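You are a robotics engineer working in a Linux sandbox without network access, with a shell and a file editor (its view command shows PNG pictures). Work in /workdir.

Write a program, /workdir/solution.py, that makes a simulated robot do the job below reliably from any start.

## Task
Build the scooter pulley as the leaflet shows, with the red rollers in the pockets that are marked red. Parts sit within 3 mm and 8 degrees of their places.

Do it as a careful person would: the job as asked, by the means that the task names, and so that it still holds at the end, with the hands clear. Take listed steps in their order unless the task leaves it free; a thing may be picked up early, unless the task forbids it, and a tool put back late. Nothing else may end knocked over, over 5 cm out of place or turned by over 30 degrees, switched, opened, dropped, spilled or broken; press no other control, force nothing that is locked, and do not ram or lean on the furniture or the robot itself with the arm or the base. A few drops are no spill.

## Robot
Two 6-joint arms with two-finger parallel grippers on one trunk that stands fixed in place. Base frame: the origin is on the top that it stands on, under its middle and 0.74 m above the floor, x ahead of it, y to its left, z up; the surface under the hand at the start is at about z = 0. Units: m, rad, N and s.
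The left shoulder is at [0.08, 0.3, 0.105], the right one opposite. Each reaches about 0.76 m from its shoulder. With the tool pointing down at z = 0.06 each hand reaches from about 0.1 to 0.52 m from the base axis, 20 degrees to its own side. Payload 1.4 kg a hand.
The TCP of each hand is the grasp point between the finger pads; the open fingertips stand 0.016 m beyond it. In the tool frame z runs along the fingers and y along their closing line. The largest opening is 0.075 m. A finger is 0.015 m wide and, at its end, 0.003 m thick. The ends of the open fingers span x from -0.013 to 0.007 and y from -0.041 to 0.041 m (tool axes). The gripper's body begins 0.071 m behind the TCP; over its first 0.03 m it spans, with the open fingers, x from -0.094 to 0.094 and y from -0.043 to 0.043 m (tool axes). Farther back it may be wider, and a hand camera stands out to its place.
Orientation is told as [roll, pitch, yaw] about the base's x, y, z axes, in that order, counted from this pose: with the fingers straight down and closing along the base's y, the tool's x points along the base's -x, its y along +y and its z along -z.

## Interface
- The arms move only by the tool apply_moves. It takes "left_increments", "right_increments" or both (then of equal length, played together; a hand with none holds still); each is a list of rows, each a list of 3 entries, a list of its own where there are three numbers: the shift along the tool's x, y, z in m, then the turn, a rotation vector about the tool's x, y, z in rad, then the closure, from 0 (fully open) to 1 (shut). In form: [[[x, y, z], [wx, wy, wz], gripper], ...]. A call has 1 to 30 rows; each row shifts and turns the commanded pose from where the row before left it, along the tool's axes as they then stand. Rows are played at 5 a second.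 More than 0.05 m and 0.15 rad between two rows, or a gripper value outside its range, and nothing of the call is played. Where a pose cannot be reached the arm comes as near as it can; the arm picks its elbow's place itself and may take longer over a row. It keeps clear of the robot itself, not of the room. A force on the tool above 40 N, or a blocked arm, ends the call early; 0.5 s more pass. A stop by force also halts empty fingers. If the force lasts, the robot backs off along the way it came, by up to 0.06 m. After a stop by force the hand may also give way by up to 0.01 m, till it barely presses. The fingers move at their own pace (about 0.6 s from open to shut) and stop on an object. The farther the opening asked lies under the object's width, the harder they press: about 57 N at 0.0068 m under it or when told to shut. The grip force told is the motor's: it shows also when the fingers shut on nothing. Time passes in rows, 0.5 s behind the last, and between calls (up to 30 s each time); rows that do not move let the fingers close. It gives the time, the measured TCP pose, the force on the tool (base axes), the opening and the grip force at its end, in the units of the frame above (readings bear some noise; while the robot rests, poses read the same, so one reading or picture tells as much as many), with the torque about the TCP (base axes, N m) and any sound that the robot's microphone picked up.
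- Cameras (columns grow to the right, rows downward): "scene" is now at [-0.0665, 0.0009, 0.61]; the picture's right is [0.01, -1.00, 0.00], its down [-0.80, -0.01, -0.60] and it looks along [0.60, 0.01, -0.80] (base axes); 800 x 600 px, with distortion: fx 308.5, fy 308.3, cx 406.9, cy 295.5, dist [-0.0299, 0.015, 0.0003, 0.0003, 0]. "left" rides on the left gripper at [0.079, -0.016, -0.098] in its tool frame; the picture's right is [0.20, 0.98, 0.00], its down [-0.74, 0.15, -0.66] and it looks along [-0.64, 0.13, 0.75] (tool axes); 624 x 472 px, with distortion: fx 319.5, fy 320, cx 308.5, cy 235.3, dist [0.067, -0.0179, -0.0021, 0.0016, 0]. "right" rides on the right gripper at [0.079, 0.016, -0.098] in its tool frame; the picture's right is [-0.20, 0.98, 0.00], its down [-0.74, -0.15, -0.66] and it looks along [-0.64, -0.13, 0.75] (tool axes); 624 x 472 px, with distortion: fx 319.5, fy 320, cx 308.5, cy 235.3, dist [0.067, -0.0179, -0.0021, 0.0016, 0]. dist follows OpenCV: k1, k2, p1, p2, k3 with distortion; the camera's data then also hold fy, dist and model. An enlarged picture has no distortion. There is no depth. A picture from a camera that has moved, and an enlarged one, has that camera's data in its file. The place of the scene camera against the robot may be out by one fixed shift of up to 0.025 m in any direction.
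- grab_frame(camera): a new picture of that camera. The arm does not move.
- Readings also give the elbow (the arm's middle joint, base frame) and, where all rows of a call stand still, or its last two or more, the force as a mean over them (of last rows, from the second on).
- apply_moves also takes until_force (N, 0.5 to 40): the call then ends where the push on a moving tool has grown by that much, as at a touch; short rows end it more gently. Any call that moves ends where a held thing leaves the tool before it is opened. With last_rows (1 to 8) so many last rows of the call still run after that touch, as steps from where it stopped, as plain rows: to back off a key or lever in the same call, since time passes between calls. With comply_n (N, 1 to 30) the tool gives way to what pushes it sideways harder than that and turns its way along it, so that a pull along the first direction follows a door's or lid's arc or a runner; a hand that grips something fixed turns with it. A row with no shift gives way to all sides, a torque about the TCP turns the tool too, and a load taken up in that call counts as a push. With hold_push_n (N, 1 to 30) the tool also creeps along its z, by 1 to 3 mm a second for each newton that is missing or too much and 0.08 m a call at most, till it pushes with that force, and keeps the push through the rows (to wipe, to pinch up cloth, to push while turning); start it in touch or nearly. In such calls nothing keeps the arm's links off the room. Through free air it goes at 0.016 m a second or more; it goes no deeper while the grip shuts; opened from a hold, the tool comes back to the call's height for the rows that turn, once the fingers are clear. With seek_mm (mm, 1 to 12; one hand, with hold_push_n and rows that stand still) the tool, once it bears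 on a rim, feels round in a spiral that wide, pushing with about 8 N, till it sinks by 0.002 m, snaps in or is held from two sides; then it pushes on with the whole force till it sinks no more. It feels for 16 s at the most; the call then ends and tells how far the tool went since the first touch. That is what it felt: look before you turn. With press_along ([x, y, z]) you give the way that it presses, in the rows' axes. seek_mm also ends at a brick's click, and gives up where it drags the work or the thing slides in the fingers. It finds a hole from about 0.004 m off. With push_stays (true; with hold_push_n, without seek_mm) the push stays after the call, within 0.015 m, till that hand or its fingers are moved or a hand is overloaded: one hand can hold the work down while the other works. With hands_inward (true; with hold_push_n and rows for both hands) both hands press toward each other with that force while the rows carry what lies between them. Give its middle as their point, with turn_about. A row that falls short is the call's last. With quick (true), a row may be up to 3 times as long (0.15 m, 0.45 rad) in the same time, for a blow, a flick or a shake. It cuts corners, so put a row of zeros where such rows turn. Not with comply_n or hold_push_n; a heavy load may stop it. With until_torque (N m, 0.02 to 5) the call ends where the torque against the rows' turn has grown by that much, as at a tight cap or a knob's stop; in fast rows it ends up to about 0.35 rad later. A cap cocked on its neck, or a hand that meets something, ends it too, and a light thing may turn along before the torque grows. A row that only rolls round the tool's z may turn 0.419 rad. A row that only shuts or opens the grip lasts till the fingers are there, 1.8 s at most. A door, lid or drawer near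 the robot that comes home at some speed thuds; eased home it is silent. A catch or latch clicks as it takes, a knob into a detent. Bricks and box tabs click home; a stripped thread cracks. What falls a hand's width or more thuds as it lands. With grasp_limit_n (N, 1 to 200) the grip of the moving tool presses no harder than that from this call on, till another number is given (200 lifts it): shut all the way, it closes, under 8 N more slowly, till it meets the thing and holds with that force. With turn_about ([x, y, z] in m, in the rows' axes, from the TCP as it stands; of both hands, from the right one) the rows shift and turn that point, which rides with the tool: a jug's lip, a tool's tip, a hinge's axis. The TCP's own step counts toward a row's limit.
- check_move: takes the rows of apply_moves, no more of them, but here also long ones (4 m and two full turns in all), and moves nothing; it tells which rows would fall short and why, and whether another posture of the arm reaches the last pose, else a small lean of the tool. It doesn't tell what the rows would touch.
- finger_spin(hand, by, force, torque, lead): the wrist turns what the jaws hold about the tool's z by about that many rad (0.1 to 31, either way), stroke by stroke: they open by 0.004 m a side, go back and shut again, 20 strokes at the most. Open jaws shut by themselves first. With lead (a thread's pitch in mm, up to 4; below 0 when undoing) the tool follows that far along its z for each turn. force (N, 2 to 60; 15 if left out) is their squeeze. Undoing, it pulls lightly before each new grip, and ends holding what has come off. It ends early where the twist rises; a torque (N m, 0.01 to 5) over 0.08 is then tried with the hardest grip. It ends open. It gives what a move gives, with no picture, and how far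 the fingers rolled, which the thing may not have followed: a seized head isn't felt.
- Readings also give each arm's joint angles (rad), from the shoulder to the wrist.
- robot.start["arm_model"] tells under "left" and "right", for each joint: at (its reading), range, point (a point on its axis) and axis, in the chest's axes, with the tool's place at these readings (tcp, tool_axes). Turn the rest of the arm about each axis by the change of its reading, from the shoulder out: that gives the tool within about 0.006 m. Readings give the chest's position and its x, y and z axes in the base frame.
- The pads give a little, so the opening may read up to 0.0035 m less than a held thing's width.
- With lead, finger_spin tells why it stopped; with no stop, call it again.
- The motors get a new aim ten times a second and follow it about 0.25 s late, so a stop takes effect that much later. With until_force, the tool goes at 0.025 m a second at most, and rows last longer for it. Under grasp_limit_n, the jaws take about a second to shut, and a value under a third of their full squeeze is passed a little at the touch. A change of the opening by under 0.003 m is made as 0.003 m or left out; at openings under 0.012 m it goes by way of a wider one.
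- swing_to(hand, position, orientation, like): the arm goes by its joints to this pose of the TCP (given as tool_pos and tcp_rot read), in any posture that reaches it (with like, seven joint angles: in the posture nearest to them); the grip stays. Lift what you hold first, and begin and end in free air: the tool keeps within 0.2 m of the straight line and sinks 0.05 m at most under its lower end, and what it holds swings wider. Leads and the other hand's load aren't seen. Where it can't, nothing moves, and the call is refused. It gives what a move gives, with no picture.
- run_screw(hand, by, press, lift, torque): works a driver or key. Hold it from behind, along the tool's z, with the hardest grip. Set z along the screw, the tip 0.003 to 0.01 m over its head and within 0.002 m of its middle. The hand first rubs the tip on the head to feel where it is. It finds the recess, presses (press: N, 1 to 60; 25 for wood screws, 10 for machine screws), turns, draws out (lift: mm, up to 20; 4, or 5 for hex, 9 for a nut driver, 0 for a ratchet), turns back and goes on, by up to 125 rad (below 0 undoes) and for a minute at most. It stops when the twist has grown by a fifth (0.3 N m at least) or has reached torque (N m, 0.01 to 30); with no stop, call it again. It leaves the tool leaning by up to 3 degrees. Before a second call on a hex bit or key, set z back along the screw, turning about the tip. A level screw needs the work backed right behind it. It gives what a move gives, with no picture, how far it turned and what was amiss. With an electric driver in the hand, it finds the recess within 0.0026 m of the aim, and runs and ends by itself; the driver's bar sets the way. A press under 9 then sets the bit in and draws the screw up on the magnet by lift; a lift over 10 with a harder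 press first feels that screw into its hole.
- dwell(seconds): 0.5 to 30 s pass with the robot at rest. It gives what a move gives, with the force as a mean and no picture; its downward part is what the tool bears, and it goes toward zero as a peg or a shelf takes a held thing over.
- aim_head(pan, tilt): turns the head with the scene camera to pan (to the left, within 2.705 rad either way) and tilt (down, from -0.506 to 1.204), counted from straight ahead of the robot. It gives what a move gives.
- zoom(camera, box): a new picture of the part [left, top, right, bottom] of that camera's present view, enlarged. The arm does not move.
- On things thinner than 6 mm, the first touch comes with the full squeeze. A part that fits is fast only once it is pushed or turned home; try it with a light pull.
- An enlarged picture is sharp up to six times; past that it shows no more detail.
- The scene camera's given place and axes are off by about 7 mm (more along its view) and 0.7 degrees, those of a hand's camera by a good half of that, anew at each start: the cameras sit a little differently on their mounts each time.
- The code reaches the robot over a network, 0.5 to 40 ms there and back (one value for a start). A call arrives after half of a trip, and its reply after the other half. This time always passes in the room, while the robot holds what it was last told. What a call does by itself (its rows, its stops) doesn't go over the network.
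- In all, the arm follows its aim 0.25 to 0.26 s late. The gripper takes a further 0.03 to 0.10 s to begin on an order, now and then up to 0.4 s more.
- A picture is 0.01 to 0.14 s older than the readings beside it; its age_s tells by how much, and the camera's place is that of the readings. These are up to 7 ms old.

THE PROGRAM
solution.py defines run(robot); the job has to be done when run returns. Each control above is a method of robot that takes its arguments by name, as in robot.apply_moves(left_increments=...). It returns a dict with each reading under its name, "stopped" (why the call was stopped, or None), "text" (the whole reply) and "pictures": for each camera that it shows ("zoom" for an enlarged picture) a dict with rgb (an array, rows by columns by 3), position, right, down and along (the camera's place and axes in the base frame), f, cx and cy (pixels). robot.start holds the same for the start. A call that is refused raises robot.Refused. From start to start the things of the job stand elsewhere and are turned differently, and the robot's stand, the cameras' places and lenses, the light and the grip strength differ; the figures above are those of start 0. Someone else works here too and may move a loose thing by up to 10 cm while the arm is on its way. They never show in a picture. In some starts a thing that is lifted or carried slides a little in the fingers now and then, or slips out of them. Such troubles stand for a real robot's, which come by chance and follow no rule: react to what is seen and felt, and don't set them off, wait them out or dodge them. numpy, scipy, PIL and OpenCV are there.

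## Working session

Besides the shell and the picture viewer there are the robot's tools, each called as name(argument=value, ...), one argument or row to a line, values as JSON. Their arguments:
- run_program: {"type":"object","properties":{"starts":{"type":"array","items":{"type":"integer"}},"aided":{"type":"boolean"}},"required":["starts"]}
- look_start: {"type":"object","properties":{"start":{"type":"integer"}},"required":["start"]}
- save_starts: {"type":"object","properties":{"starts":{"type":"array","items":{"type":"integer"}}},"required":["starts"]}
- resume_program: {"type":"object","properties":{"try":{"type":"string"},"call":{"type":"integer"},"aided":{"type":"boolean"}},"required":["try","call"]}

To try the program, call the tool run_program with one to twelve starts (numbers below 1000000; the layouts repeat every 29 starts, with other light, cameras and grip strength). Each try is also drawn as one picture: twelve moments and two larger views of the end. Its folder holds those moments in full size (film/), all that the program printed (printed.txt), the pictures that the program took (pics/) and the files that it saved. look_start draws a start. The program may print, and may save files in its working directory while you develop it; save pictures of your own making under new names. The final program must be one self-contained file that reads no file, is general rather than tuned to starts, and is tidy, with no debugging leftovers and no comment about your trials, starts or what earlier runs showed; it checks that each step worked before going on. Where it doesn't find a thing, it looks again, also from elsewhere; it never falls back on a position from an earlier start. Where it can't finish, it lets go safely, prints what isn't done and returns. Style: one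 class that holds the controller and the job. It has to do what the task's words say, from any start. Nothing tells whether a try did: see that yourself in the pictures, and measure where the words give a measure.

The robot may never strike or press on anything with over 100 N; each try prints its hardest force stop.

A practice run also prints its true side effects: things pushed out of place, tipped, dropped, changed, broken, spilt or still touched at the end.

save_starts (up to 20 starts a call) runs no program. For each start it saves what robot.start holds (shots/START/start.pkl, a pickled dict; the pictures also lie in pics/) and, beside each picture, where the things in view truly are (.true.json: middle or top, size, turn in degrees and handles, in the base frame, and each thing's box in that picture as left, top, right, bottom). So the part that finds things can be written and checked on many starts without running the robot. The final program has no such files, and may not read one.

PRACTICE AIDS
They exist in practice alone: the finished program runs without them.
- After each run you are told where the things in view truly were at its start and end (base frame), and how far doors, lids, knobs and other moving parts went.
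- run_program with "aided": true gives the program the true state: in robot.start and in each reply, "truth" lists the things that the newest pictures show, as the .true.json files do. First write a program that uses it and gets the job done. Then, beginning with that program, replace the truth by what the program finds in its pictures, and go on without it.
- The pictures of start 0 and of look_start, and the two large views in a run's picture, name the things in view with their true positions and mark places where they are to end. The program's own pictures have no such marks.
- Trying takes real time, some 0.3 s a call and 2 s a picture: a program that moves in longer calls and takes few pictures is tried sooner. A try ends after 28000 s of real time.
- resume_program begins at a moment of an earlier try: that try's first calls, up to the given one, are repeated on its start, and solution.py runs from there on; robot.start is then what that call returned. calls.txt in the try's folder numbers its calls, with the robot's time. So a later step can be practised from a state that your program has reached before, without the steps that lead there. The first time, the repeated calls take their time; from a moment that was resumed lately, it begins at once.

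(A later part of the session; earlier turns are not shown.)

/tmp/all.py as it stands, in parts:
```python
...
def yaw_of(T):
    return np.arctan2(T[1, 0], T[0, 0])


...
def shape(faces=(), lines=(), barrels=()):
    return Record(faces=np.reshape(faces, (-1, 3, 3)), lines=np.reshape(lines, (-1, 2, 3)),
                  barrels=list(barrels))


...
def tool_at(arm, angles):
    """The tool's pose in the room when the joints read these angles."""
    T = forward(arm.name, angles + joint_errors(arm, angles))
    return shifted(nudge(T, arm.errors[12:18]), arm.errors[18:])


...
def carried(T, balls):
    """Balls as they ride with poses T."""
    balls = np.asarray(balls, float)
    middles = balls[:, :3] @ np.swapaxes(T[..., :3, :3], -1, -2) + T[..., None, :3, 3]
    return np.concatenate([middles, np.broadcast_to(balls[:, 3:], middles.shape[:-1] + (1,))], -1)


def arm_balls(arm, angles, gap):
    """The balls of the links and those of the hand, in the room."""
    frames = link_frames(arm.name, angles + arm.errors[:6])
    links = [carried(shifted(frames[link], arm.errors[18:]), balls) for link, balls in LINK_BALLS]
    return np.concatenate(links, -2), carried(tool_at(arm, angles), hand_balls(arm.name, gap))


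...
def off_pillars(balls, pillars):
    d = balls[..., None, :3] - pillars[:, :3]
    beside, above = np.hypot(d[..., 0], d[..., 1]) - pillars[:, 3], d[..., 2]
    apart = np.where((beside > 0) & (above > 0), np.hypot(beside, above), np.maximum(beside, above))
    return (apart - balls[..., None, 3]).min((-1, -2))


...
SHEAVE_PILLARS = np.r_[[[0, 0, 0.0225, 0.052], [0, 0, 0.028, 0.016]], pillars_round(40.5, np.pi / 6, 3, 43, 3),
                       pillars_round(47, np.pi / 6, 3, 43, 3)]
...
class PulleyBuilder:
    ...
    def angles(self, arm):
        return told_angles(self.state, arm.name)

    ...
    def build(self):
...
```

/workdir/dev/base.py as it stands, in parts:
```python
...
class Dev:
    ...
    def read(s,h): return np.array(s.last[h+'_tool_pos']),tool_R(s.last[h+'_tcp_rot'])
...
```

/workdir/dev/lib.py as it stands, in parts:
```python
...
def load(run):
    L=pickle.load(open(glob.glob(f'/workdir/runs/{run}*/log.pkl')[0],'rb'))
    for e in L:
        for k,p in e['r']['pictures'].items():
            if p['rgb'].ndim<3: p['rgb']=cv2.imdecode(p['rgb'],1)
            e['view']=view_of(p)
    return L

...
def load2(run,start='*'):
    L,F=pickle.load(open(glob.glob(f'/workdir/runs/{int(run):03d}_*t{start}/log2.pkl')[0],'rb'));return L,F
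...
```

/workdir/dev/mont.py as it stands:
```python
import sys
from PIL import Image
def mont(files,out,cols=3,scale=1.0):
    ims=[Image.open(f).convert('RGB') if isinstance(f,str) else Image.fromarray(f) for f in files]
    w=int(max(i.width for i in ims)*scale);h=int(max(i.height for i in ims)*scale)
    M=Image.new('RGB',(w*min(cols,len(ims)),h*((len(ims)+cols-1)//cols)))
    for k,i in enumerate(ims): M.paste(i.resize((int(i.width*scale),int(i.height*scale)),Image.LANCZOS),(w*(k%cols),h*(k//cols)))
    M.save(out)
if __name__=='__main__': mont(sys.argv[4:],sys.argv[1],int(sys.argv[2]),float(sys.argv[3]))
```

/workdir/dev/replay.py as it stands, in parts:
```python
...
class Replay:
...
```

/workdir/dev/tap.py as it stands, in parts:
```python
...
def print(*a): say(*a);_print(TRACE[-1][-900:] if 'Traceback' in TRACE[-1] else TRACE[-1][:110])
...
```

```bash
cd /workdir && cp -r src bak/src_029 && ls runs | tail -8 && cat dev/tap.py && cat dev/tr.sh && cat dev/mk.sh && cat dev/lib.py | tail -70
```

```text
028_start30
028_start54
028_start56
029_start1
029_start25
029_start27
029_start30
029_start56
# ---- development tap
import pickle, time, traceback
np.set_printoptions(precision=2,suppress=True,linewidth=200)
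LOG=[];FITS=[]
class Tap:
    def __init__(s,robot):
        s._r=robot;s.start=robot.start;s.Refused=robot.Refused;s.n=0;s._keep('start',{},robot.start)
    def _keep(s,name,kw,r):
        rr={k:v for k,v in r.items() if k!='pictures'};rr['pictures']={}
        for k,p in r['pictures'].items():
            p['call']=s.n
            rr['pictures'][k]={**p,'rgb':cv2.imencode('.jpg',p['rgb'][...,::-1],[cv2.IMWRITE_JPEG_QUALITY,95,cv2.IMWRITE_JPEG_SAMPLING_FACTOR,cv2.IMWRITE_JPEG_SAMPLING_FACTOR_444])[1]}
        LOG.append(dict(name=name,kw=kw,r=rr))
    def __getattr__(s,name):
        def f(**kw):
            s.n+=1
            try: r=getattr(s._r,name)(**kw)
            except s.Refused as e: print(f'[{s.n}] REFUSED',name,str(e)[:200]);LOG.append(dict(name=name,kw=kw,r=None));raise
            s._keep(name,kw,r)
            odd=[l for l in r['text'].split('\n') if not l.startswith(('clock','left_','right_','chest','head pan','left joints allow','right joints allow'))]
            if name not in('zoom','grab_frame') and (odd or r['stopped']): say('ROBOT',name,odd)
            return r
        return f
_view_of=view_of
def view_of(p):
    v=_view_of(p);v.call=p.get('call');return v
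TRACE=[];_print=print
def say(*a): TRACE.append(f'[{len(LOG)-1}] '+' '.join(str(round(float(x),2) if isinstance(x,(float,np.floating)) else x) for x in a))
def print(*a): say(*a);_print(TRACE[-1][-900:] if 'Traceback' in TRACE[-1] else TRACE[-1][:110])
def note(tag,view,name,seen,**more): FITS.append(dict(tag=tag,call=view.call,name=name,seen=seen,camera=view.camera,screens=view.screens.astype(np.float32)[:40 if tag=='rate' else None],**more))
def tapped(robot,job):
    try: job(Tap(robot))
    except Exception: print(traceback.format_exc())
    finally: open('trace.txt','w').write('\n'.join(TRACE)+'\n');pickle.dump((LOG,FITS),open('log2.pkl','wb'))
_rate=rate
def rate(view,kind,fit):
    f=_rate(view,kind,fit)
    if view.size[0]<700 and f.length: note('rate',view,kind.name,f.seen,q=f.quality,share=f.share)
    return f
MM=np.array([1e3]*3+[57.3]*3)

def after(name):
    def deco(g):
        f=getattr(PulleyBuilder,name)
        def w(self,*a,**k):
            r=f(self,*a,**k);g(self,r,*a,**k);return r
        setattr(PulleyBuilder,name,w)
    return deco
D=Record(place=None,target=None,q=0,sq=0)
def r1(x): return str((np.asarray(x)).round(1).tolist()).replace(' ','')
def pl(b):
    p=b.plate();return '' if not p else 'plate '+r1(off_seat(p.seat,p.seat.home,p.T)*MM)+' notch '+r1(notch_offset(p.T,D.place)*1e3)
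@after('see_sheave')
def _(b,f,view,*a): note('see',view,'sheave',f.seen,q=f.share,share=f.share);D.sq=f.share;D.view=view
@after('see_load')
def _(b,f,arm,view): note('load',view,arm.held.kind.name,f.seen,q=f.quality);D.q=f.quality
@after('pick')
def _(b,r,plan): D.t0=plan.arm.held.T;say('== picked',plan.part.kind.name,plan.arm.name,'' if plan.arm.held.fits else 'RELAY','cost',plan.cost,'gap',b.gap(plan.arm)*1e3,'at',r1(D.t0[:3,3]*1e3),'t',b.state['clock'])
@after('choose_seat')
def _(b,r,arm): D.place,D.target=r
@after('look_in_hand')
def _(b,r,arm):
    T=arm.held.T;say('  miss',r1(off_seat(D.place,D.target,b.carried_pose(arm))*MM),'q',D.sq,D.q,'held',r1(np.r_[(T-D.t0)[:3,3],rotvec(T[:3,:3]@D.t0[:3,:3].T)]*MM),'SLID'*(arm.held.taken is not D.t0),pl(b))
@after('lower')
def _(b,r,arm,place,target): say('  lower',r,r1(off_seat(place,target,b.carried_pose(arm))*MM),b.state[arm.name+'_contact_force'])
@after('inspect')
def _(b,T,arm,place,*a,**k):
    if T is None: return say('  seat None')
    qs=[f['q'] for f in FITS if f['tag']=='rate' and f['call']==D.view.call]
    note('seat',D.view,place.kind.name,inv(D.view.camera)@b.sheave@T,q=max(qs));say('  seat',seated(place,T),r1(off_seat(place,place.home,T)*MM),D.sq,np.round(qs,2),pl(b))
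@after('survey')
def _(b,r): say('survey',' '.join(f'{p.kind.name[:3]}{getattr(p,"quality",0):.2f}' for p in b.lying))
def run(robot): tapped(robot,lambda r:PulleyBuilder(r).build())

@after('skim')
def _(b,w,arm,*a):
    if w is None: say('  noskim')
def where(b,p): return f'{p.kind.name[:3]}{getattr(p,"quality",0):.2f}'+r1((inv(b.sheave)@p.T)[:3,3]*1e3)+f'/{np.degrees(np.arccos(np.clip(p.T[2,2],-1,1))):.0f}'
@after('search')
def _(b,r,kind): say('search',*[where(b,p) for p in b.at_hand(kind)])
@after('sight')
def _(b,r,arm,part): part.quality=max(f['q'] for f in FITS if f['tag']=='rate' and f['call']==len(LOG)-1);say('sight',where(b,part))
@after('follow_board')
def _(b,r,pull): print('drew board',r1(pull*1e3),'now',r1(b.board[:2,3]*1e3),np.degrees(yaw_of(b.board)))
_haul=PulleyBuilder.haul
def haul(b,arm,way,length):
    p=apply(b.tool(arm),FINGERTIP);n=len(LOG)
    try: _haul(b,arm,way,length)
    finally:
        for e in LOG[n-1:]: say('  haul',r1((apply(tool_at(arm,told_angles(e['r'],arm.name)),FINGERTIP)-p)*1e3),e['r'][arm.name+'_contact_force'],e['r'][arm.name+'_finger_gap']*1e3)
PulleyBuilder.haul=haul
@after('found_seated')
def _(b,r,kind):
    if r: print('found seated')
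#!/bin/sh
# tr.sh run start from to
awk -v a=$3 -v b=$4 '{n=substr($1,2)+0} n>=a&&n<=b' /workdir/runs/0$1_start$2/trace.txt | sed 's/ held.*plate/ plate/' | cut -c1-170
#!/bin/sh
cd /workdir; cat src/*.py dev/tap.py "$@" > solution.py; python -m py_compile solution.py
python dev/lint.py
    return img
def shape_fit(build,par,free,views,poses,spreads=(0.0015,0.001,0.0006,0.0004,0.00025,0.00018),screens=None,prior=None,sd=1.0,step=0.0006,group=None,extra=None):
    """joint fit of shape parameters (mm) and poses"""
    par=dict(par);poses=list(poses);n=len(free);p0=dict(par);T0=list(poses)
    group=group or list(range(len(views)));extra=extra or [{}]*len(views)
    prior=loose(0.02,0.2) if prior is None else prior
    for spread in spreads:
      for rep in range(2):
        data=[]
        for i,v in enumerate(views):
            T=poses[group[i]]
            if i==0 or extra[i]!=extra[i-1]: s=build(**par,**extra[i]); ds=[build(**{**par,k:par[k]+1e-3},**extra[i]) for k in free]
            sigma=max(spread*v.f[0]/T[2,3],0.7);blur=1.0 if sigma<2.2 else 1.6 if sigma<5 else 3.0
            eye=inv(T)[:3,3]
            def alll(s):
                return np.concatenate([s.lines] + [line for profile in s.barrels for line in silhouette(profile, eye)])
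            L=alll(s);ln=np.linalg.norm(L[:,1]-L[:,0],axis=1);ends=np.cumsum(ln);at=np.arange(step/2,ends[-1],step);j=np.searchsorted(ends,at);t=((ends[j]-at)/ln[j])[:,None]
            P=lambda L:L[j,1]*(1-t)+L[j,0]*t
            pts=P(L);al=unit(L[j,1]-L[j,0]);there=apply(T,pts)
            k=inside(v,project(v,there),4)&(np.linalg.norm(np.cross(unit(there),al@T[:3,:3].T),axis=1)>0.25)
            k[k]=~hidden(there[k],apply(T,s.faces))
            if screens is not None and screens[i] is not None: k[k]=~hidden(there[k],screens[i])
            px,nm=pixels_and_normals(v,T,pts[k],al[k]);a,w=edge_peaks(v,blur,px,nm,3.5*sigma)
            J=np.zeros((k.sum(),n+6*len(poses)))
            for m,d in enumerate(ds): J[:,m]=((project(v,apply(T,P(alll(d))[k]))-px)*nm).sum(1)/1e-3
            for m,d in enumerate(1e-5*np.eye(6)): J[:,n+6*group[i]+m]=((project(v,apply(nudge(T,d),pts[k]))-px)*nm).sum(1)/1e-5
            data.append((J,a,w,np.full(len(J),sigma)))
        J,a,w0,sg=[np.concatenate(x) for x in zip(*data)]
        import scipy.linalg as sl
        PR=sl.block_diag(np.eye(n)/sd**2,*[prior]*len(poses));off=np.concatenate([[par[k]-p0[k] for k in free]]+[between(A,B) for A,B in zip(T0,poses)])
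        d=np.zeros(J.shape[1])
        for _ in range(8):
            gap=a-(J@d)[:,None];w=w0*np.exp(-.5*(gap/sg[:,None])**2);tot=w.sum(1);tr=tot/(tot+.25);pull=(w*gap).sum(1)/(tot+1e-9)
            H=(J.T*(tr/sg**2/4))@J+PR;d+=np.linalg.solve(H,J.T@(tr*pull/sg**2/4)-PR@(off+d))
        for m,k in enumerate(free): par[k]+=d[m]
        poses=[nudge(T,d[n+6*i:n+6*i+6]) for i,T in enumerate(poses)]
    sdv=np.sqrt(np.diag(np.linalg.inv(H)))[:n]
    print(', '.join(f'{k}={par[k]:.2f}({e:.2f})' for k,e in zip(free,sdv)),'share',tr.mean().round(3),'rms px',np.sqrt((tr*pull**2).sum()/tr.sum()).round(2))
    return par,poses
def blobs_red(view):
    x=view.rgb.astype(float);m=((x[...,0]>1.9*x[...,1])&(x[...,0]>1.9*x[...,2])&(x[...,0]>80)).astype(np.uint8)
    n,l,st,c=cv2.connectedComponentsWithStats(m);return [c[i] for i in range(1,n) if st[i,4]>30]
def load(run):
    L=pickle.load(open(glob.glob(f'/workdir/runs/{run}*/log.pkl')[0],'rb'))
    for e in L:
        for k,p in e['r']['pictures'].items():
            if p['rgb'].ndim<3: p['rgb']=cv2.imdecode(p['rgb'],1)
            e['view']=view_of(p)
    return L

import inspect
def defaults(f): return {k:float(v.default) for k,v in inspect.signature(f).parameters.items() if k!='gap'}

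def shot(s):
    st=pickle.load(open(f'/workdir/shots/{s}/start.pkl','rb'));return st,json.load(open(f'/workdir/shots/{s}/pics/000_scene.true.json'))['things']
def load2(run,start='*'):
    L,F=pickle.load(open(glob.glob(f'/workdir/runs/{int(run):03d}_*t{start}/log2.pkl')[0],'rb'));return L,F
def pic(L,n,cam=None):
    P=L[n]['r']['pictures'];p=dict(P[cam] if cam else list(P.values())[0]);p['rgb']=np.ascontiguousarray(cv2.imdecode(p['rgb'],1)[...,::-1]);v=view_of(p);v.call=n;return v
SHAPES={k.name:k.shape for k in KINDS};SHAPES['sheave']=sheave_shape((0,2,4));KIND={k.name:k for k in KINDS}
def fview(L,f):
    v=pic(L,f['call']);v.camera=f['camera'];v.screens=f['screens'].astype(float);return v
def crop(L,f,size=240,pad=1.5,lines=True):
    v=fview(L,f);s=SHAPES[f['name']];px=project(v,apply(f['seen'],s.faces.reshape(-1,3)));c=(px.min(0)+px.max(0))/2;h=np.ptp(px,axis=0).max()/2*pad;k=size/2/h
    im=cv2.warpAffine(v.rgb,np.array([[k,0,size/2-k*c[0]],[0,k,size/2-k*c[1]]]),(size,size),flags=cv2.INTER_CUBIC)
    p,a=seen_outline(v,s,f['seen'],v.screens,f['seen'][2,3]/v.f[0]/k*3)
    for u,w in np.round((project(v,apply(f['seen'],p))-c)*k+size/2).astype(int):
        if lines and 0<=u<size and 0<=w<size: im[w,u]=(0,255,0)
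    cv2.putText(im,f"{f['call']} {f['tag']} {f.get('q',0):.2f}",(2,12),0,.42,(255,255,255));return im
MM=np.array([1e3]*3+[57.3]*3)
```

```bash
cd /workdir && cat src/50_room.py
```

```text
# ---------------------------------------------------------------- where the hand truly is
# arm.errors: six joint offsets, six sags per N m, a nudge of the tool and a shift of the arm's foot.

ERROR_SPREADS = np.r_[0.03, 0.012, 0.012, 0.04, 0.04, 0.04, 0.001, 0.002, 0.002, 0.01, 0.01, 0.01,
                      0.004, 0.002, 0.002, 0.008, 0.008, 0.008, 0.02, 0.02, 0.002]
MASSES = ((1, [0, 0, 0.13], 1.47), (2, [0.12, 0, 0.055], 0.98), (3, [0.03, 0, -0.06], 0.47),
          (4, [0, 0, -0.03], 0.4), (5, [0, 0, -0.09], 0.6))


def joint_errors(arm, angles):
    frames = link_frames(arm.name, angles)
    loads = np.zeros(np.shape(angles))
    for link, middle, mass in MASSES:
        at = frames[link][..., :3, :] @ np.r_[middle, 1]
        for k, T in enumerate(frames[:link + 1]):
            loads[..., k] += (np.cross(at - T[..., :3, 3], -9.81 * mass * UP) * T[..., :3, AXES[k]]).sum(-1)
    return arm.errors[:6] + loads * arm.errors[6:12]


def tool_at(arm, angles):
    """The tool's pose in the room when the joints read these angles."""
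    T = forward(arm.name, angles + joint_errors(arm, angles))
    return shifted(nudge(T, arm.errors[12:18]), arm.errors[18:])


def angles_for(arm, T):
    """The readings that put the tool at T in the room, and how far they stay inside the limits."""
    true, room = inverse(arm.name, shifted(T, -arm.errors[18:]) @ inv(nudge(np.eye(4), arm.errors[12:18])))
    angles = true - joint_errors(arm, true - arm.errors[:6])
    return angles, np.minimum(room + 0.05, inverse(arm.name, forward(arm.name, angles))[1])


def calibrated(arm, sights, sheave):
    """The errors that best explain sights of the sheave: pairs of readings and of its pose in the camera."""
    angles = np.array([a for a, _ in sights])

    def misses(errors):
        tools = tool_at(Record(name=arm.name, errors=errors), angles)
        miss = np.array([between(sheave, T @ arm.eye @ seen) for T, (_, seen) in zip(tools, sights)])
        return np.r_[(miss / np.repeat([0.0005, 0.003], 3)).ravel(), errors / ERROR_SPREADS]

    return least_squares(misses, arm.errors, x_scale=ERROR_SPREADS, loss="soft_l1", f_scale=3).x


def lifted(hand, angles, height, tilt=2.0):
    """The angles with the TCP straight above; the tool tilts outward (rad/m), which keeps it in reach."""
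    T = forward(hand, angles)
    T[..., :3, :3] = forward(hand, angles - [0, tilt * height, 0, 0, 0, 0])[..., :3, :3]
    return inverse(hand, shifted(T, height * UP))[0]


def raised(hand, angles, height):
    """The angles with the TCP straight above, and the tool tilted no more than the joints' limits ask."""
    options = np.array([lifted(hand, angles, height, tilt) for tilt in (0, 1, 2, 3)])
    return options[np.argmax(np.minimum(inverse(hand, forward(hand, options))[1], 0.02))]


def run_up(hand, angles, height):
    """Angles a little above, from which every joint has to slide to get back: a joint that sticks can't be aimed."""
    back, J = raised(hand, angles, height) - angles, jacobian(hand, angles)
    least = np.array([0.008, 0.016, 0.01, 0.01, 0.014, 0.01])
    ways = np.r_[1, np.sign(back[1:4]), -np.sign(J[:2, 0] @ J[:2, 4]), -np.sign(angles[5])]
    return angles + np.where(np.abs(back) < least, ways * least, back)


# ---------------------------------------------------------------- keeping clear
# The robot is a set of balls (x, y, z, radius); small things are upright pillars (x, y, top, radius).

LINK_BALLS = ((1, [[0, 0, z, 0.04] for z in (0.06, 0.11, 0.16, 0.21)]),
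              (2, [[0, 0, 0, 0.055], [0.04, 0, 0.05, 0.045]] + [[x, 0, 0.06, 0.04] for x in (0.1, 0.15, 0.2)]),
              (3, [[0, 0, 0, 0.048], [0.06, 0, -0.03, 0.042], [0.065, 0, -0.074, 0.045], [0, 0, -0.074, 0.044]]))
FINGER_BALLS = np.array([[0.5, 1.5, 14.5, 1.5], [-4.6, 1.5, 14.3, 1.5], [-9.7, 1.5, 14, 1.5], [-0.5, 2.3, 5, 2.5],
                         [-9, 2.3, 5, 2.5], [-17, 2.3, 5, 2.5], [-1.5, 3.5, -7, 3.5], [-14, 3.5, -7, 3.5],
                         [-26, 3.5, -7, 3.5], [-4, 7, -24, 7], [-20, 7, -24, 7], [-37, 7, -24, 7], [-62, 9, -41, 8]])


def hand_balls(hand, gap):
    """The balls of the hand in the tool's frame, the fingers first."""
    finger = FINGER_BALLS + [0, 500 * gap, 0, 0]
    body = np.array([[x, max(500 * gap + 10, 28), -58, 19] for x in (-76, -44, -10)])
    rest_of_it = [[-76, 0, -60, 19], [-10, 0, -60, 19], [-44, 0, -90, 36], [-44, 0, -125, 36],
                  [20, -6 * SIDE[hand], -92, 14], [52, -12 * SIDE[hand], -100, 14], [84, -18 * SIDE[hand], -111, 20]]
    return np.r_[finger, finger * [1, -1, 1, 1], body, body * [1, -1, 1, 1], rest_of_it] / 1000


def carried(T, balls):
    """Balls as they ride with poses T."""
    balls = np.asarray(balls, float)
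    middles = balls[:, :3] @ np.swapaxes(T[..., :3, :3], -1, -2) + T[..., None, :3, 3]
    return np.concatenate([middles, np.broadcast_to(balls[:, 3:], middles.shape[:-1] + (1,))], -1)


def arm_balls(arm, angles, gap):
    """The balls of the links and those of the hand, in the room."""
    frames = link_frames(arm.name, angles + arm.errors[:6])
    links = [carried(shifted(frames[link], arm.errors[18:]), balls) for link, balls in LINK_BALLS]
    return np.concatenate(links, -2), carried(tool_at(arm, angles), hand_balls(arm.name, gap))


def off_balls(balls, others):
    apart = np.linalg.norm(balls[..., :, None, :3] - others[..., None, :, :3], axis=-1)
    return (apart - balls[..., :, None, 3] - others[..., None, :, 3]).min((-1, -2))


def off_pillars(balls, pillars):
    d = balls[..., None, :3] - pillars[:, :3]
    beside, above = np.hypot(d[..., 0], d[..., 1]) - pillars[:, 3], d[..., 2]
    apart = np.where((beside > 0) & (above > 0), np.hypot(beside, above), np.maximum(beside, above))
    return (apart - balls[..., None, 3]).min((-1, -2))


def off_leaflet(balls, leaflet):
    """Clearance from the leaflet's stand and from the wall behind it."""
    x, y, z = np.moveaxis(apply(inv(leaflet), balls[..., :3]), -1, 0)
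    out = np.stack([np.abs(x) - 0.21, z - 0.265, 0.488 * z - 0.873 * (y + 0.096)])
    stand = np.linalg.norm(np.maximum(out, 0), axis=0) + np.minimum(out.max(0), 0)
    return (np.minimum(stand, 0.11 - y) - balls[..., 3]).min(-1) - 0.005


def in_shade(eye, spots, balls):
    """Which spots the balls hide from the eye."""
    aside = np.linalg.norm(np.cross(balls[..., None, :3] - eye, unit(spots - eye)), axis=-1)
    return (aside < balls[..., 3:] + 0.01).any(-2)


def pillars_round(radius, start, count, top, size):
    return np.c_[arc(radius, top, start, start + 2 * np.pi, count)[1:], np.full(count, size)] / 1000


SHEAVE_PILLARS = np.r_[[[0, 0, 0.0225, 0.052], [0, 0, 0.028, 0.016]], pillars_round(40.5, np.pi / 6, 3, 43, 3),
                       pillars_round(47, np.pi / 6, 3, 43, 3)]
BOARD_PILLARS = np.r_[pillars_round(60, np.pi / 4, 4, 14, 12) - [0, 0.02, 0, 0], [[-0.135, 0.025, 0.008, 0.007]]]
HOLDERS = np.array([[-235, 35, 7, 25]] + [[x + dx, y, 3, 2.5] for x in (-235, -180, -125, 125, 180, 235)
                                          for dx in (-4.5, 0, 4.5) for y in (-93.5, -76.5)]) / 1000


def part_pillars(kind, T):
    if kind is PLATE:
        return carried(T, [[0, 0, 0.003, 0.046], [0, 0, 0.015, 0.013]])
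    corners = kind.shape.faces.reshape(-1, 3) @ T[:3, :3].T
    return np.r_[T[:3, 3] + corners[:, 2].max() * UP, np.hypot(*corners[:, :2].T).max()][None]


def beside_pillars(points, pillars):
    return (np.linalg.norm(points[:, None, :2] - pillars[:, :2], axis=-1) - pillars[:, 3]).min(1)


def resampled(points, lengths, count):
    """Points at even steps along a line whose pieces have these lengths."""
    run = np.r_[0, np.cumsum(lengths + 1e-9)]
    return np.array([np.interp(np.linspace(0, run[-1], count), run, column) for column in points.T]).T


def open_route(board, pillars, start, end, size):
    """A way, seen from above, that keeps a part of this size over bare board wherever it can."""
    low, high = np.minimum(start, end) - 0.12, np.maximum(start, end) + 0.12
    cells = np.r_[[start, end], np.mgrid[low[0]:high[0]:0.004, low[1]:high[1]:0.004].reshape(2, -1).T]
    risk = 1 + 10 * (1 - beside_pillars(cells, pillars) / (size + 0.015)).clip(0, 1) ** 2
    risk += 5 * ~on_board(board, np.insert(cells, 2, BOARD_TOP, 1), -0.04)
    tree = KDTree(cells)
    links = tree.sparse_distance_matrix(tree, 0.0092, output_type="coo_matrix")
    links.data *= risk[links.row] + risk[links.col]
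    onward, way = dijkstra(links, indices=1, return_predecessors=True)[1], [0]
    while way[-1] != 1:
        way.append(onward[way[-1]])
    return gaussian_filter1d(cells[[0] * 4 + way + [1] * 4], 1.0, axis=0)


def bearing_load(arm, angles, load, places):
    """Angles that bring a point of the tool's frame to places.

    The wrist's posture is as in the angles given, but tilted outward where the reach asks for that.
    """
    angles = np.array(np.broadcast_to(angles, places.shape[:-1] + (6,)))
    for _ in range(10):
        T = tool_at(arm, angles)
        T[..., :3, 3] = places - T[..., :3, :3] @ load
        solved, room = angles_for(arm, T)
        angles[..., 0] = solved[..., 0]
        angles[..., 1] -= 0.4 * (solved[..., 3] - HIGHEST[3] + 0.04).clip(0)
    return solved, room


def eased(count):
    """Shares of the way, row by row, for a move that starts and ends gently."""
    return (1 - np.cos(np.pi * np.arange(1, count + 1) / count))[:, None] / 2


def curve(start, via, end, shares):
    """Angles on the parabola that runs from start through via to end."""
    return start + shares * (end - start) + 4 * shares * (1 - shares) * (via - (start + end) / 2)[..., None, :]


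def paced(hand, start, end, stride, via=None):
    """The fewest rows of angles from start to end in which no step is longer than stride or turns too far."""
    via = (start + end) / 2 if via is None else via
    for count in range(2, 200):
        angles = curve(start, via, end, eased(count))
        T = forward(hand, np.r_[[start], angles])
        turns = turn_between(T[1:], T[:-1])
        if np.linalg.norm(np.diff(T[:, :3, 3], axis=0), axis=1).max() < stride and turns.max() < 0.14:
            break
    return angles
```

```bash
cd /workdir && cat runs/029_start30/printed.txt | head -30; tail -60 runs/029_start30/trace.txt | cut -c1-170
```

```text
[168] Setback: the fingers did not get the yellow roller
[185] Setback: the fingers did not get the yellow roller
[199] Setback: the fingers did not get the yellow roller
[216] Setback: the fingers did not get the yellow roller
[231] Setback: the fingers did not get the yellow roller
[277] Stopped: a part does not stay in its seat
[277] Not done: yellow roller, yellow roller, yellow roller, ramp plate, guide shoe, guide shoe, guide shoe
[42]   miss [1.4,1.7,40.8,0.2,-0.6,0.7] q 0.8 0.81 held [0.7,0.0,-0.1,-0.2,1.2,-0.0]  
[46]   miss [-0.7,0.6,41.4,0.4,0.5,-0.3] q 0.8 0.82 held [0.7,-0.0,-0.0,0.1,1.0,-0.0]  
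[48]   miss [-0.5,-0.1,29.4,-0.6,0.6,-0.3] q 0.8 0.81 held [0.2,0.0,0.4,-0.3,0.3,-0.0]  
[48]   lower True [-0.5,-0.1,29.4,-0.6,0.6,-0.3] [2.8, 1.0, 0.0]
[53]   seat True [-0.2,0.2,15.2,-0.1,-0.1,-0.6] 0.79 [0.77 0.76 0.77 0.77] 
[58] sight red0.92[-61.0,238.1,9.1]/90
[60] == picked red roller right  cost 0.72 gap 13.0 at [-3.4,-0.0,13.4] t 104.4
[64]   miss [3.5,-0.3,46.6,-0.6,0.3,0.5] q 0.8 0.87 held [1.2,-0.1,0.6,-0.2,-0.0,-0.1]  
[69]   miss [0.9,-0.9,29.8,0.4,-0.3,0.3] q 0.8 0.86 held [1.1,-0.2,0.7,0.0,-0.0,0.0]  
[73]   miss [-0.7,0.3,32.5,-0.1,0.3,0.0] q 0.8 0.86 held [1.2,-0.1,0.5,-0.2,-0.0,-0.1]  
[75]   miss [-0.8,0.2,27.1,-0.1,0.2,-0.0] q 0.8 0.81 held [1.4,-0.0,0.3,-0.2,0.0,-0.1]  
[75]   lower True [-0.8,0.2,27.1,-0.1,0.2,-0.0] [-0.1, -1.3, -0.4]
[80]   seat True [-1.4,0.4,19.1,1.0,-0.0,-1.0] 0.77 [0.61 0.63 0.64 0.64] 
[84] sight red0.85[-6.1,148.6,7.9]/90
[86] == picked red roller right  cost 0.59 gap 13.0 at [-4.1,-0.0,14.2] t 142.9
[86]   noskim
[86]   noskim
[90]   miss [-5.0,1.1,48.1,-0.3,-0.5,-0.1] q 0.79 0.7 held [1.7,-0.2,-0.5,0.2,0.0,0.0]  
[93]   miss [-0.8,0.3,32.4,0.3,0.1,-0.2] q 0.78 0.69 held [1.8,-0.2,-0.6,0.1,-0.0,0.0]  
[95]   miss [-0.0,-0.8,27.1,0.2,-0.0,0.2] q 0.79 0.65 held [1.8,-0.2,-0.6,-0.2,-0.0,-0.0]  
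[95]   lower True [-0.0,-0.8,27.1,0.2,-0.0,0.2] [-2.5, -1.8, -2.3]
[100]   seat True [-2.2,0.0,19.4,1.7,-0.0,1.5] 0.77 [0.75 0.73 0.71 0.2 ] 
[130] sight red0.91[-35.0,188.1,6.5]/90
[132] == picked red roller left  cost 0.52 gap 13.0 at [-3.4,0.0,14.3] t 220.6
[132]   noskim
[135]   miss [0.7,-1.9,49.7,0.6,0.6,-0.5] q 0.65 0.64 held [-1.4,0.3,-0.5,0.0,0.0,0.0]  
[137]   miss [-2.3,3.4,30.8,-0.3,0.2,0.4] q 0.61 0.71 held [-1.0,0.1,-0.9,0.0,0.0,0.0]  
[142]   miss [1.2,-1.0,35.0,-0.1,-0.0,-0.3] q 0.62 0.87 held [-1.5,0.3,-0.4,0.1,0.0,0.0]  
[145]   miss [-0.2,0.8,33.2,0.3,0.2,0.0] q 0.62 0.71 held [-1.5,0.2,-0.3,0.0,0.0,0.1]  
[147]   miss [1.7,0.4,29.3,0.5,-0.6,0.0] q 0.62 0.79 held [-0.8,0.1,-1.2,0.0,-0.0,0.0]  
[149]   miss [2.2,0.3,29.3,0.5,-0.9,0.0] q 0.63 0.75 held [-0.8,0.1,-1.1,0.0,-0.0,0.0]  
[149]   lower True [2.2,0.3,29.3,0.5,-0.9,0.0] [-1.1, -0.2, 0.0]
[154]   seat True [-2.2,0.2,19.2,-0.4,-0.0,-1.5] 0.64 [0.63 0.59 0.6  0.21] 
[162] sight yel0.64[114.6,-74.3,11.1]/90
[168] Setback: the fingers did not get the yellow roller
[173] survey ram0.75 yel0.84 yel0.83 yel0.81 gui0.75 gui0.73 gui0.69
[177] sight yel0.65[114.9,-73.9,10.8]/90
[185] Setback: the fingers did not get the yellow roller
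[190] survey ram0.75 yel0.84 yel0.84 yel0.83 gui0.77 gui0.73 gui0.59
[194] sight yel0.65[114.2,-74.9,11.6]/90
[199] Setback: the fingers did not get the yellow roller
[204] survey ram0.75 yel0.84 yel0.83 yel0.83 gui0.77 gui0.73 gui0.59
[208] sight yel0.64[114.4,-74.9,10.9]/90
[216] Setback: the fingers did not get the yellow roller
[221] survey ram0.75 yel0.82 yel0.82 yel0.82 gui0.77 gui0.72 gui0.59
[225] sight yel0.66[114.7,-74.6,11.1]/90
[231] Setback: the fingers did not get the yellow roller
[236] survey ram0.75 yel0.83 yel0.83 yel0.82 gui0.76 gui0.72 gui0.60
[240] sight yel0.65[114.5,-74.3,11.9]/90
[245] == picked yellow roller right RELAY cost 6.7 gap 16.2 at [-2.8,0.0,14.7] t 437.6
[257] sight yel0.91[-27.9,91.5,6.7]/90
[260] == picked yellow roller right  cost 0.58 gap 13.0 at [-3.8,0.0,14.6] t 468.4
[263]   miss [-0.8,0.6,45.2,-0.5,-0.0,-0.2] q 0.79 0.56 held [0.3,0.0,-0.9,-0.2,0.0,-0.1]  
[268]   miss [-1.9,0.5,29.7,-0.1,-0.5,-0.1] q 0.79 0.52 held [0.1,-0.0,-0.8,-0.2,0.0,0.0]  
[270]   miss [-2.7,2.3,29.8,0.4,0.6,0.4] q 0.78 0.54 held [-0.2,-0.1,-0.4,-0.2,0.0,-0.1]  
[272]   miss [-2.5,2.2,29.9,0.7,1.0,0.4] q 0.78 0.55 held [0.0,-0.0,-0.5,-0.1,0.0,-0.1]  
[272]   lower True [-2.5,2.2,29.9,0.7,1.0,0.4] [2.1, 1.6, 2.9]
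[277]   seat False [-3.3,-4.3,19.4,-0.5,-0.0,-3.1] 0.75 [0.21 0.29 0.26 0.26] 
[277] Stopped: a part does not stay in its seat
[277] Not done: yellow roller, yellow roller, yellow roller, ramp plate, guide shoe, guide shoe, guide shoe
```

```bash
cd /workdir && cat runs/029_start27/printed.txt | head -30; tail -40 runs/029_start27/trace.txt | cut -c1-170; grep -n -i "haul\|drew" runs/029_start56/trace.txt | cut -c1-150
```

```text
[58] found seated
[277] drew board [-28.5,28.1,-0.0] now [534.0,-40.0] -179.63
[277] Setback: the fingers have no hold of the board
[299] drew board [-28.4,28.1,-0.0] now [534.0,-40.0] -179.63
[299] Setback: the fingers have no hold of the board
[321] drew board [-28.4,28.0,-0.0] now [534.1,-40.0] -179.63
[321] Setback: the fingers have no hold of the board
[343] drew board [-28.4,28.0,-0.0] now [534.1,-40.0] -179.63
[343] Setback: the fingers have no hold of the board
[365] drew board [-28.4,28.0,-0.0] now [534.1,-40.0] -179.63
[365] Setback: the fingers have no hold of the board
[387] drew board [-28.4,28.0,-0.0] now [534.1,-40.0] -179.63
[387] Setback: the fingers have no hold of the board
[409] drew board [-28.3,28.0,-0.0] now [534.1,-40.1] -179.63
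[409] Setback: the fingers have no hold of the board
[409] Stopped: the fingers have no hold of the board
[409] Not done: yellow roller, ramp plate, guide shoe, guide shoe, guide shoe
[252]   miss [-1.5,-0.6,29.4,-0.3,0.6,-0.2] q 0.66 0.78 held [0.2,0.2,-0.5,0.3,0.0,0.0]  
[254]   miss [-2.0,-0.7,29.4,-0.3,0.9,-0.0] q 0.66 0.77 held [0.1,0.2,-0.5,0.4,0.0,0.1]  
[254]   lower True [-2.0,-0.7,29.4,-0.3,0.9,-0.0] [1.3, -1.0, 1.2]
[259]   seat True [-3.0,-0.4,18.6,-0.4,-0.0,-0.3] 0.67 [0.79 0.81 0.76 0.68] 
[267]   haul [0.0,0.0,0.0] [-2.1, 1.5, 4.5] 0.0
[277] survey ram0.76 yel0.86 gui0.75 gui0.63 gui0.55
[277] drew board [-28.5,28.1,-0.0] now [534.0,-40.0] -179.63
[277] Setback: the fingers have no hold of the board
[280] survey ram0.76 yel0.86 gui0.74 gui0.61 gui0.59
[289]   haul [0.0,0.0,0.0] [-0.7, 0.9, 2.0] 0.0
[299] survey ram0.76 yel0.86 gui0.72 gui0.59 gui0.59
[299] drew board [-28.4,28.1,-0.0] now [534.0,-40.0] -179.63
[299] Setback: the fingers have no hold of the board
[302] survey ram0.76 yel0.86 gui0.73 gui0.60 gui0.59
[311]   haul [0.0,0.0,0.0] [-1.7, 1.5, 2.8] 0.0
[321] survey ram0.76 yel0.85 gui0.75 gui0.63 gui0.58
[321] drew board [-28.4,28.0,-0.0] now [534.1,-40.0] -179.63
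[321] Setback: the fingers have no hold of the board
[324] survey ram0.76 yel0.85 gui0.73 gui0.59 gui0.58
[333]   haul [0.0,0.0,0.0] [-0.6, 0.0, 3.1] 0.0
[343] survey ram0.76 yel0.86 gui0.74 gui0.59 gui0.58
[343] drew board [-28.4,28.0,-0.0] now [534.1,-40.0] -179.63
[343] Setback: the fingers have no hold of the board
[346] survey ram0.76 yel0.87 gui0.72 gui0.58 gui0.58
[355]   haul [0.0,0.0,0.0] [-1.2, 0.5, 2.4] 0.0
[365] survey ram0.76 yel0.84 gui0.72 gui0.63 gui0.58
[365] drew board [-28.4,28.0,-0.0] now [534.1,-40.0] -179.63
[365] Setback: the fingers have no hold of the board
[368] survey ram0.76 yel0.87 gui0.74 gui0.63 gui0.58
[377]   haul [0.0,0.0,0.0] [-3.4, 2.4, 4.3] 0.0
[387] survey ram0.76 yel0.85 gui0.72 gui0.63 gui0.58
[387] drew board [-28.4,28.0,-0.0] now [534.1,-40.0] -179.63
[387] Setback: the fingers have no hold of the board
[390] survey ram0.76 yel0.85 gui0.74 gui0.64 gui0.57
[399]   haul [0.0,0.0,0.0] [-0.9, 1.5, 2.2] 0.0
[409] survey ram0.76 yel0.86 gui0.73 gui0.60 gui0.58
[409] drew board [-28.3,28.0,-0.0] now [534.1,-40.1] -179.63
[409] Setback: the fingers have no hold of the board
[409] Stopped: the fingers have no hold of the board
[409] Not done: yellow roller, ramp plate, guide shoe, guide shoe, guide shoe
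74:[325]   haul [0.0,0.0,0.0] [-1.0, 1.8, 3.8] 19.7
75:[325]   haul [-8.6,11.3,1.1] [11.0, -10.2, -7.8] 19.7
76:[325]   haul [-12.3,14.8,2.0] [11.0, -11.3, -8.9] 19.7
77:[325]   haul [-17.6,19.8,1.3] [10.9, -10.8, -8.3] 19.7
78:[325]   haul [-21.3,24.1,0.9] [10.9, -9.8, -9.5] 19.7
79:[325]   haul [-27.0,30.0,0.9] [8.9, -10.5, -8.1] 19.7
81:[335] drew board [-28.0,28.5,-0.0] now [483.0,-40.2] 179.37
```

```bash
cd /workdir && cat > /tmp/a.py <<'E'
from lib import *
L,F=load2(29,56)
last=None
for n,e in enumerate(L):
    if not e['r']: continue
    tr=e['r'].get('truth')
    if tr and e['r']['pictures']:
        for t in tr:
            if 'sheave' in t['name'] and 280<n<420:
                print(n,e['name'],list(e['r']['pictures']),t['name'],np.round(np.array(t.get('centre',t.get('middle',[0])))*1e3,1),t.get('yaw'))
E
PYTHONPATH=dev python /tmp/a.py; sh dev/tr.sh 29 56 300 400
```

```text
[303]   miss [1.3,-0.9,33.1,0.1,-0.3,0.0] q 0.67 0.77 held [0.7,0.2,1.0,0.5,-0.0,0.2]  
[308]   miss [0.1,-0.5,37.1,-0.2,0.3,-0.0] q 0.67 0.74 held [1.1,0.2,0.6,0.4,-0.0,0.3]  
[310]   miss [0.1,-0.1,28.3,0.1,0.2,0.1] q 0.64 0.72 held [1.0,0.1,0.3,0.5,-0.0,-0.0]  
[310]   lower True [0.1,-0.1,28.3,0.1,0.2,0.1] [2.3, -1.7, 0.4]
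[315]   seat True [-2.4,-0.1,19.1,-2.0,-0.0,2.6] 0.67 [0.77 0.75 0.74 0.74] 
[325]   haul [0.0,0.0,0.0] [-1.0, 1.8, 3.8] 19.7
[325]   haul [-8.6,11.3,1.1] [11.0, -10.2, -7.8] 19.7
[325]   haul [-12.3,14.8,2.0] [11.0, -11.3, -8.9] 19.7
[325]   haul [-17.6,19.8,1.3] [10.9, -10.8, -8.3] 19.7
[325]   haul [-21.3,24.1,0.9] [10.9, -9.8, -9.5] 19.7
[325]   haul [-27.0,30.0,0.9] [8.9, -10.5, -8.1] 19.7
[335] survey ram0.75 yel0.84 gui0.70 gui0.61 gui0.60
[335] drew board [-28.0,28.5,-0.0] now [483.0,-40.2] 179.37
[340] sight yel0.69[172.9,-176.7,6.9]/90
[343] sight yel0.62[175.6,-173.4,10.4]/90
[349] Setback: the fingers did not get the yellow roller
[355] survey ram0.75 yel0.83 gui0.70 gui0.67 gui0.59
[360] sight yel0.70[176.1,-177.8,7.5]/90
[362] sight yel0.62[177.6,-174.6,10.9]/90
[368] == picked yellow roller left RELAY cost 11.24 gap 15.4 at [2.1,0.0,16.0] t 709.6
[383] sight yel0.91[-99.4,15.8,7.5]/90
[386] == picked yellow roller right  cost 0.55 gap 12.8 at [-3.7,0.0,16.0] t 749.3
[386]   noskim
[389]   miss [2.1,10.8,42.6,-0.3,0.5,21.6] q 0.74 0.7 held [0.7,-0.2,0.7,0.1,0.0,-0.1]  
[389] Setback: the yellow roller can't be brought to its seat as it is held
[392]   miss [-8.1,-1.0,45.3,-0.4,0.2,0.2] q 0.71 0.68 held [0.9,-0.3,0.4,0.2,0.0,0.1]  
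[397]   miss [-2.6,1.3,35.0,-0.1,0.1,0.6] q 0.69 0.71 held [0.8,-0.3,0.4,0.2,-0.0,0.0]  Traceback (most recent call last):
  File "/tmp/a.py", line 1, in <module>
    from lib import *
  File "/workdir/dev/lib.py", line 1, in <module>
    import numpy as np, cv2, pickle, json, sys, glob, os
ModuleNotFoundError: No module named 'cv2'
```

```bash
cd /workdir && echo $PYTHONPATH; PYTHONPATH=dev:$PYTHONPATH python /tmp/a.py
```

```text
283 zoom ['zoom'] pulley sheave [534. -46.  37.] -180.0
291 zoom ['zoom'] pulley sheave [534. -46.  37.] -180.0
296 zoom ['zoom'] pulley sheave [534. -46.  37.] -180.0
298 zoom ['zoom'] pulley sheave [534. -46.  37.] -180.0
303 zoom ['zoom'] pulley sheave [534. -46.  37.] -180.0
308 zoom ['zoom'] pulley sheave [534. -46.  37.] -180.0
310 zoom ['zoom'] pulley sheave [534. -46.  37.] -180.0
315 zoom ['zoom'] pulley sheave [534. -46.  37.] -180.0
331 zoom ['zoom'] pulley sheave [507. -19.  37.] -180.0
332 grab_frame ['scene'] pulley sheave [507. -19.  37.] -180.0
333 zoom ['zoom'] pulley sheave [507. -19.  37.] -180.0
334 zoom ['zoom'] pulley sheave [507. -19.  37.] -180.0
335 zoom ['zoom'] pulley sheave [507. -19.  37.] -180.0
340 zoom ['zoom'] pulley sheave [507. -19.  37.] -180.0
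343 zoom ['zoom'] pulley sheave [507. -19.  37.] -180.0
353 zoom ['zoom'] pulley sheave [507. -19.  37.] -180.0
354 zoom ['zoom'] pulley sheave [507. -19.  37.] -180.0
355 zoom ['zoom'] pulley sheave [507. -19.  37.] -180.0
360 zoom ['zoom'] pulley sheave [507. -19.  37.] -180.0
362 zoom ['zoom'] pulley sheave [507. -19.  37.] -180.0
372 zoom ['zoom'] pulley sheave [507. -19.  37.] 159.0
383 zoom ['zoom'] pulley sheave [507. -19.  37.] 159.0
389 zoom ['zoom'] pulley sheave [507. -19.  37.] 159.0
392 zoom ['zoom'] pulley sheave [507. -19.  37.] 159.0
397 zoom ['zoom'] pulley sheave [507. -19.  37.] 159.0
402 zoom ['zoom'] pulley sheave [507. -19.  37.] 159.0
404 zoom ['zoom'] pulley sheave [507. -19.  37.] 159.0
409 zoom ['zoom'] pulley sheave [507. -19.  37.] 159.0
413 zoom ['zoom'] pulley sheave [507. -19.  37.] 159.0
```

```bash
cd /workdir && cat dev/replay.py; cat src/15_arm.py | sed -n 1,60p
```

```text
exec(open('/workdir/dev/lib.py').read())
class Replay:
    class Refused(Exception): pass
    def __init__(s,L): s.L=L;s.n=0;s.start=s.at(0)
    def at(s,n):
        r=dict(s.L[n]['r']);r['pictures']={k:{**p,'rgb':np.ascontiguousarray(cv2.imdecode(p['rgb'],1)[...,::-1])} for k,p in r['pictures'].items()};return r
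    def __getattr__(s,name):
        def f(**kw):
            s.n+=1;assert s.L[s.n]['name']==name,(s.n,name,s.L[s.n]['name'])
            if s.L[s.n]['r'] is None: raise s.Refused()
            return s.at(s.n)
        return f
# ---------------------------------------------------------------- the arm's geometry
# Six angles, zero with the upper arm upright, the forearm level and the tool pointing down:
# turn about z, three pitches about y, a lean about x and the roll about z.

SIDE = {"left": 1, "right": -1}
AXES = (2, 1, 1, 1, 0, 2)
LINKS = np.array([[0.06, 0.3, 0.105], [0.02, 0, 0], [0, 0, 0.264], [0.245, 0, 0.06], [0, 0, -0.074], [0, 0, 0]])
TOOL = pose(np.diag([-1.0, 1.0, -1.0]), [-0.044, 0, -0.1663])
LOWEST = np.array([-2.5, -1.535, -1.535, -3.106, -1.535, -2.059])
HIGHEST = np.array([2.5, 2.059, 1.483, -0.035, 1.535, 2.059])


def axis_turns(axis, angles):
    i, j = (axis + 1) % 3, (axis + 2) % 3
    T = np.zeros(np.shape(angles) + (4, 4))
    T[..., axis, axis] = T[..., 3, 3] = 1
    T[..., i, i] = T[..., j, j] = np.cos(angles)
    T[..., j, i] = np.sin(angles)
    T[..., i, j] = -T[..., j, i]
    return T


def link_frames(hand, angles):
    """The frames of the six links and of the tool, in the base frame."""
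    frames, T = [], np.eye(4)
    for k, axis in enumerate(AXES):
        step = axis_turns(axis, np.asarray(angles)[..., k])
        step[..., :3, 3] = LINKS[k] * [1, SIDE[hand], 1]
        T = T @ step
        frames.append(T)
    return frames + [T @ TOOL]


def forward(hand, angles):
    return link_frames(hand, angles)[-1]


def inverse(hand, T):
    """The angles for tool poses, and how far (rad) they stay inside the limits; below zero: out of reach."""
    W = np.asarray(T) @ inv(TOOL)
    w = W[..., :3, 3] - LINKS[0] * [1, SIDE[hand], 1]
    turn = np.arctan2(w[..., 1], w[..., 0])
    M = axis_turns(2, -turn)[..., :3, :3] @ W[..., :3, :3]
    pitch = np.arctan2(M[..., 0, 2], M[..., 2, 2])
    lean = -np.arcsin(np.clip(M[..., 1, 2], -1, 1))
    roll = np.arctan2(M[..., 1, 0], M[..., 1, 1])
    out = np.hypot(w[..., 0], w[..., 1]) - LINKS[1, 0] - LINKS[4, 2] * np.sin(pitch)
    up = w[..., 2] - LINKS[4, 2] * np.cos(pitch)
    upper, fore = np.linalg.norm(LINKS[2:4], axis=1)
    cosine = (out ** 2 + up ** 2 - upper ** 2 - fore ** 2) / (2 * upper * fore)
    bend = np.arccos(np.clip(cosine, -1, 1))
    shoulder = np.arctan2(out, up) - np.arctan2(fore * np.sin(bend), upper + fore * np.cos(bend))
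    elbow = bend - np.arctan2(LINKS[3, 0], LINKS[3, 2])
    angles = np.stack([turn, shoulder, elbow, pitch - shoulder - elbow, lean, roll], -1)
    room = np.minimum(angles - LOWEST, HIGHEST - angles).min(-1)
    return angles, np.minimum(room, 3 * (0.99 - cosine))


def bearing_of(hand, point):
    return np.arctan2(point[1] - LINKS[0, 1] * SIDE[hand], point[0] - LINKS[0, 0])
```

```bash
cd /workdir && cat > /tmp/b.py <<'E'
exec(open('/workdir/dev/replay.py').read())
import copy
L,F=load2(29,56)
R=Replay(L);b=PulleyBuilder(R)
class Stop(BaseException): pass
_play=PulleyBuilder.play
REC=[]
def play(self,arm,aims):
    n=R.n
    if n>=372: raise Stop()
    _play(self,arm,aims)
    if n>335: REC.append((n,R.n,arm.name,np.array(aims),self.angles(arm),self.gap(arm),arm.bias.copy()))
PulleyBuilder.play=play
try: b.build()
except Stop: pass
pickle.dump((REC,[a.errors for a in b.arms],b.sheave,b.board),open('/tmp/r56.pkl','wb'))
E
time python /tmp/b.py
cat > /tmp/c.py <<'E'
exec(open('/workdir/dev/lib.py').read())
np.set_printoptions(precision=1,suppress=True,linewidth=200)
L,F=load2(29,56)
REC,E,sh,bo=pickle.load(open('/tmp/r56.pkl','rb'))
print(sh[:3,3]*1e3,np.degrees(yaw_of(sh)));print(E[0]*1e3);print(E[1]*1e3)
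P=carried(sh,SHEAVE_PILLARS)
for n0,n1,name,aims,ang,gap,bias in REC:
    if n0<355 or name!='left': continue
    arm=Record(name=name,errors=E[0])
    def cl(a):
        li,ha=arm_balls(arm,a,gap)
        B=np.concatenate([li,ha],-2)
        d=np.array([off_pillars(B[...,k:k+1,:],P) for k in range(B.shape[-2])])
        return d.min()*1e3,np.unravel_index(d.argmin(),d.shape)
    print(n0,n1,len(aims),'aims',cl(aims),'end',cl(ang),tool_at(arm,ang)[:3,3]*1e3,L[n1]['r']['left_contact_force'])
E
python /tmp/c.py
```

```text
Setback: the boss is no longer where it was seenTraceback (most recent call last):
  File "/tmp/b.py", line 14, in <module>
    try: b.build()
         ~~~~~~~^^
  File "/tmp/all.py", line 2319, in build
    self.assemble()
    ~~~~~~~~~~~~~^^
  File "/tmp/all.py", line 2294, in assemble
    self.advance()
    ~~~~~~~~~~~~^^
  File "/tmp/all.py", line 2257, in advance
    self.build_in(arm)
    ~~~~~~~~~~~~~^^^^^
  File "/tmp/all.py", line 2241, in build_in
    if target is not None and self.insert(arm, place, target) or self.on_posts(arm):
                              ~~~~~~~~~~~^^^^^^^^^^^^^^^^^^^^
  File "/tmp/all.py", line 2165, in insert
    self.carry(arm, raised(arm.name, self.over(arm, place, target, entry), 0.027 if plate else 0.014))
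    ~~~~~~~~~~^^^^^^^^^^^^^^^^^^^^^^^^^^^^^^^^^^^^^^^^^^^^^^^^^^^^^^^^^^^^^^^^^^^^^^^^^^^^^^^^^^^^^^^^
  File "/tmp/all.py", line 1458, in carry
    self.travel(arm, goal)
    ~~~~~~~~~~~^^^^^^^^^^^
  File "/tmp/all.py", line 1427, in travel
    self.move(arm, [(goal, 0.012, None)])
    ~~~~~~~~~^^^^^^^^^^^^^^^^^^^^^^^^^^^^
  File "/tmp/all.py", line 1334, in move
    self.play(arm, aims)
    ~~~~~~~~~^^^^^^^^^^^
  File "/tmp/b.py", line 11, in play
    _play(self,arm,aims)
    ~~~~~^^^^^^^^^^^^^^^
  File "/tmp/all.py", line 1301, in play
    self.state = self.robot.apply_moves(**{arm.name + "_increments": rows})
                 ~~~~~~~~~~~~~~~~~~~~~~^^^^^^^^^^^^^^^^^^^^^^^^^^^^^^^^^^^^
  File "<string>", line 9, in f
AssertionError: (147, 'apply_moves', 'zoom')

real	0m38.329s
user	0m55.642s
sys	0m0.846s
Traceback (most recent call last):
  File "/tmp/c.py", line 4, in <module>
    REC,E,sh,bo=pickle.load(open('/tmp/r56.pkl','rb'))
                            ~~~~^^^^^^^^^^^^^^^^^^^^^
FileNotFoundError: [Errno 2] No such file or directory: '/tmp/r56.pkl'
```

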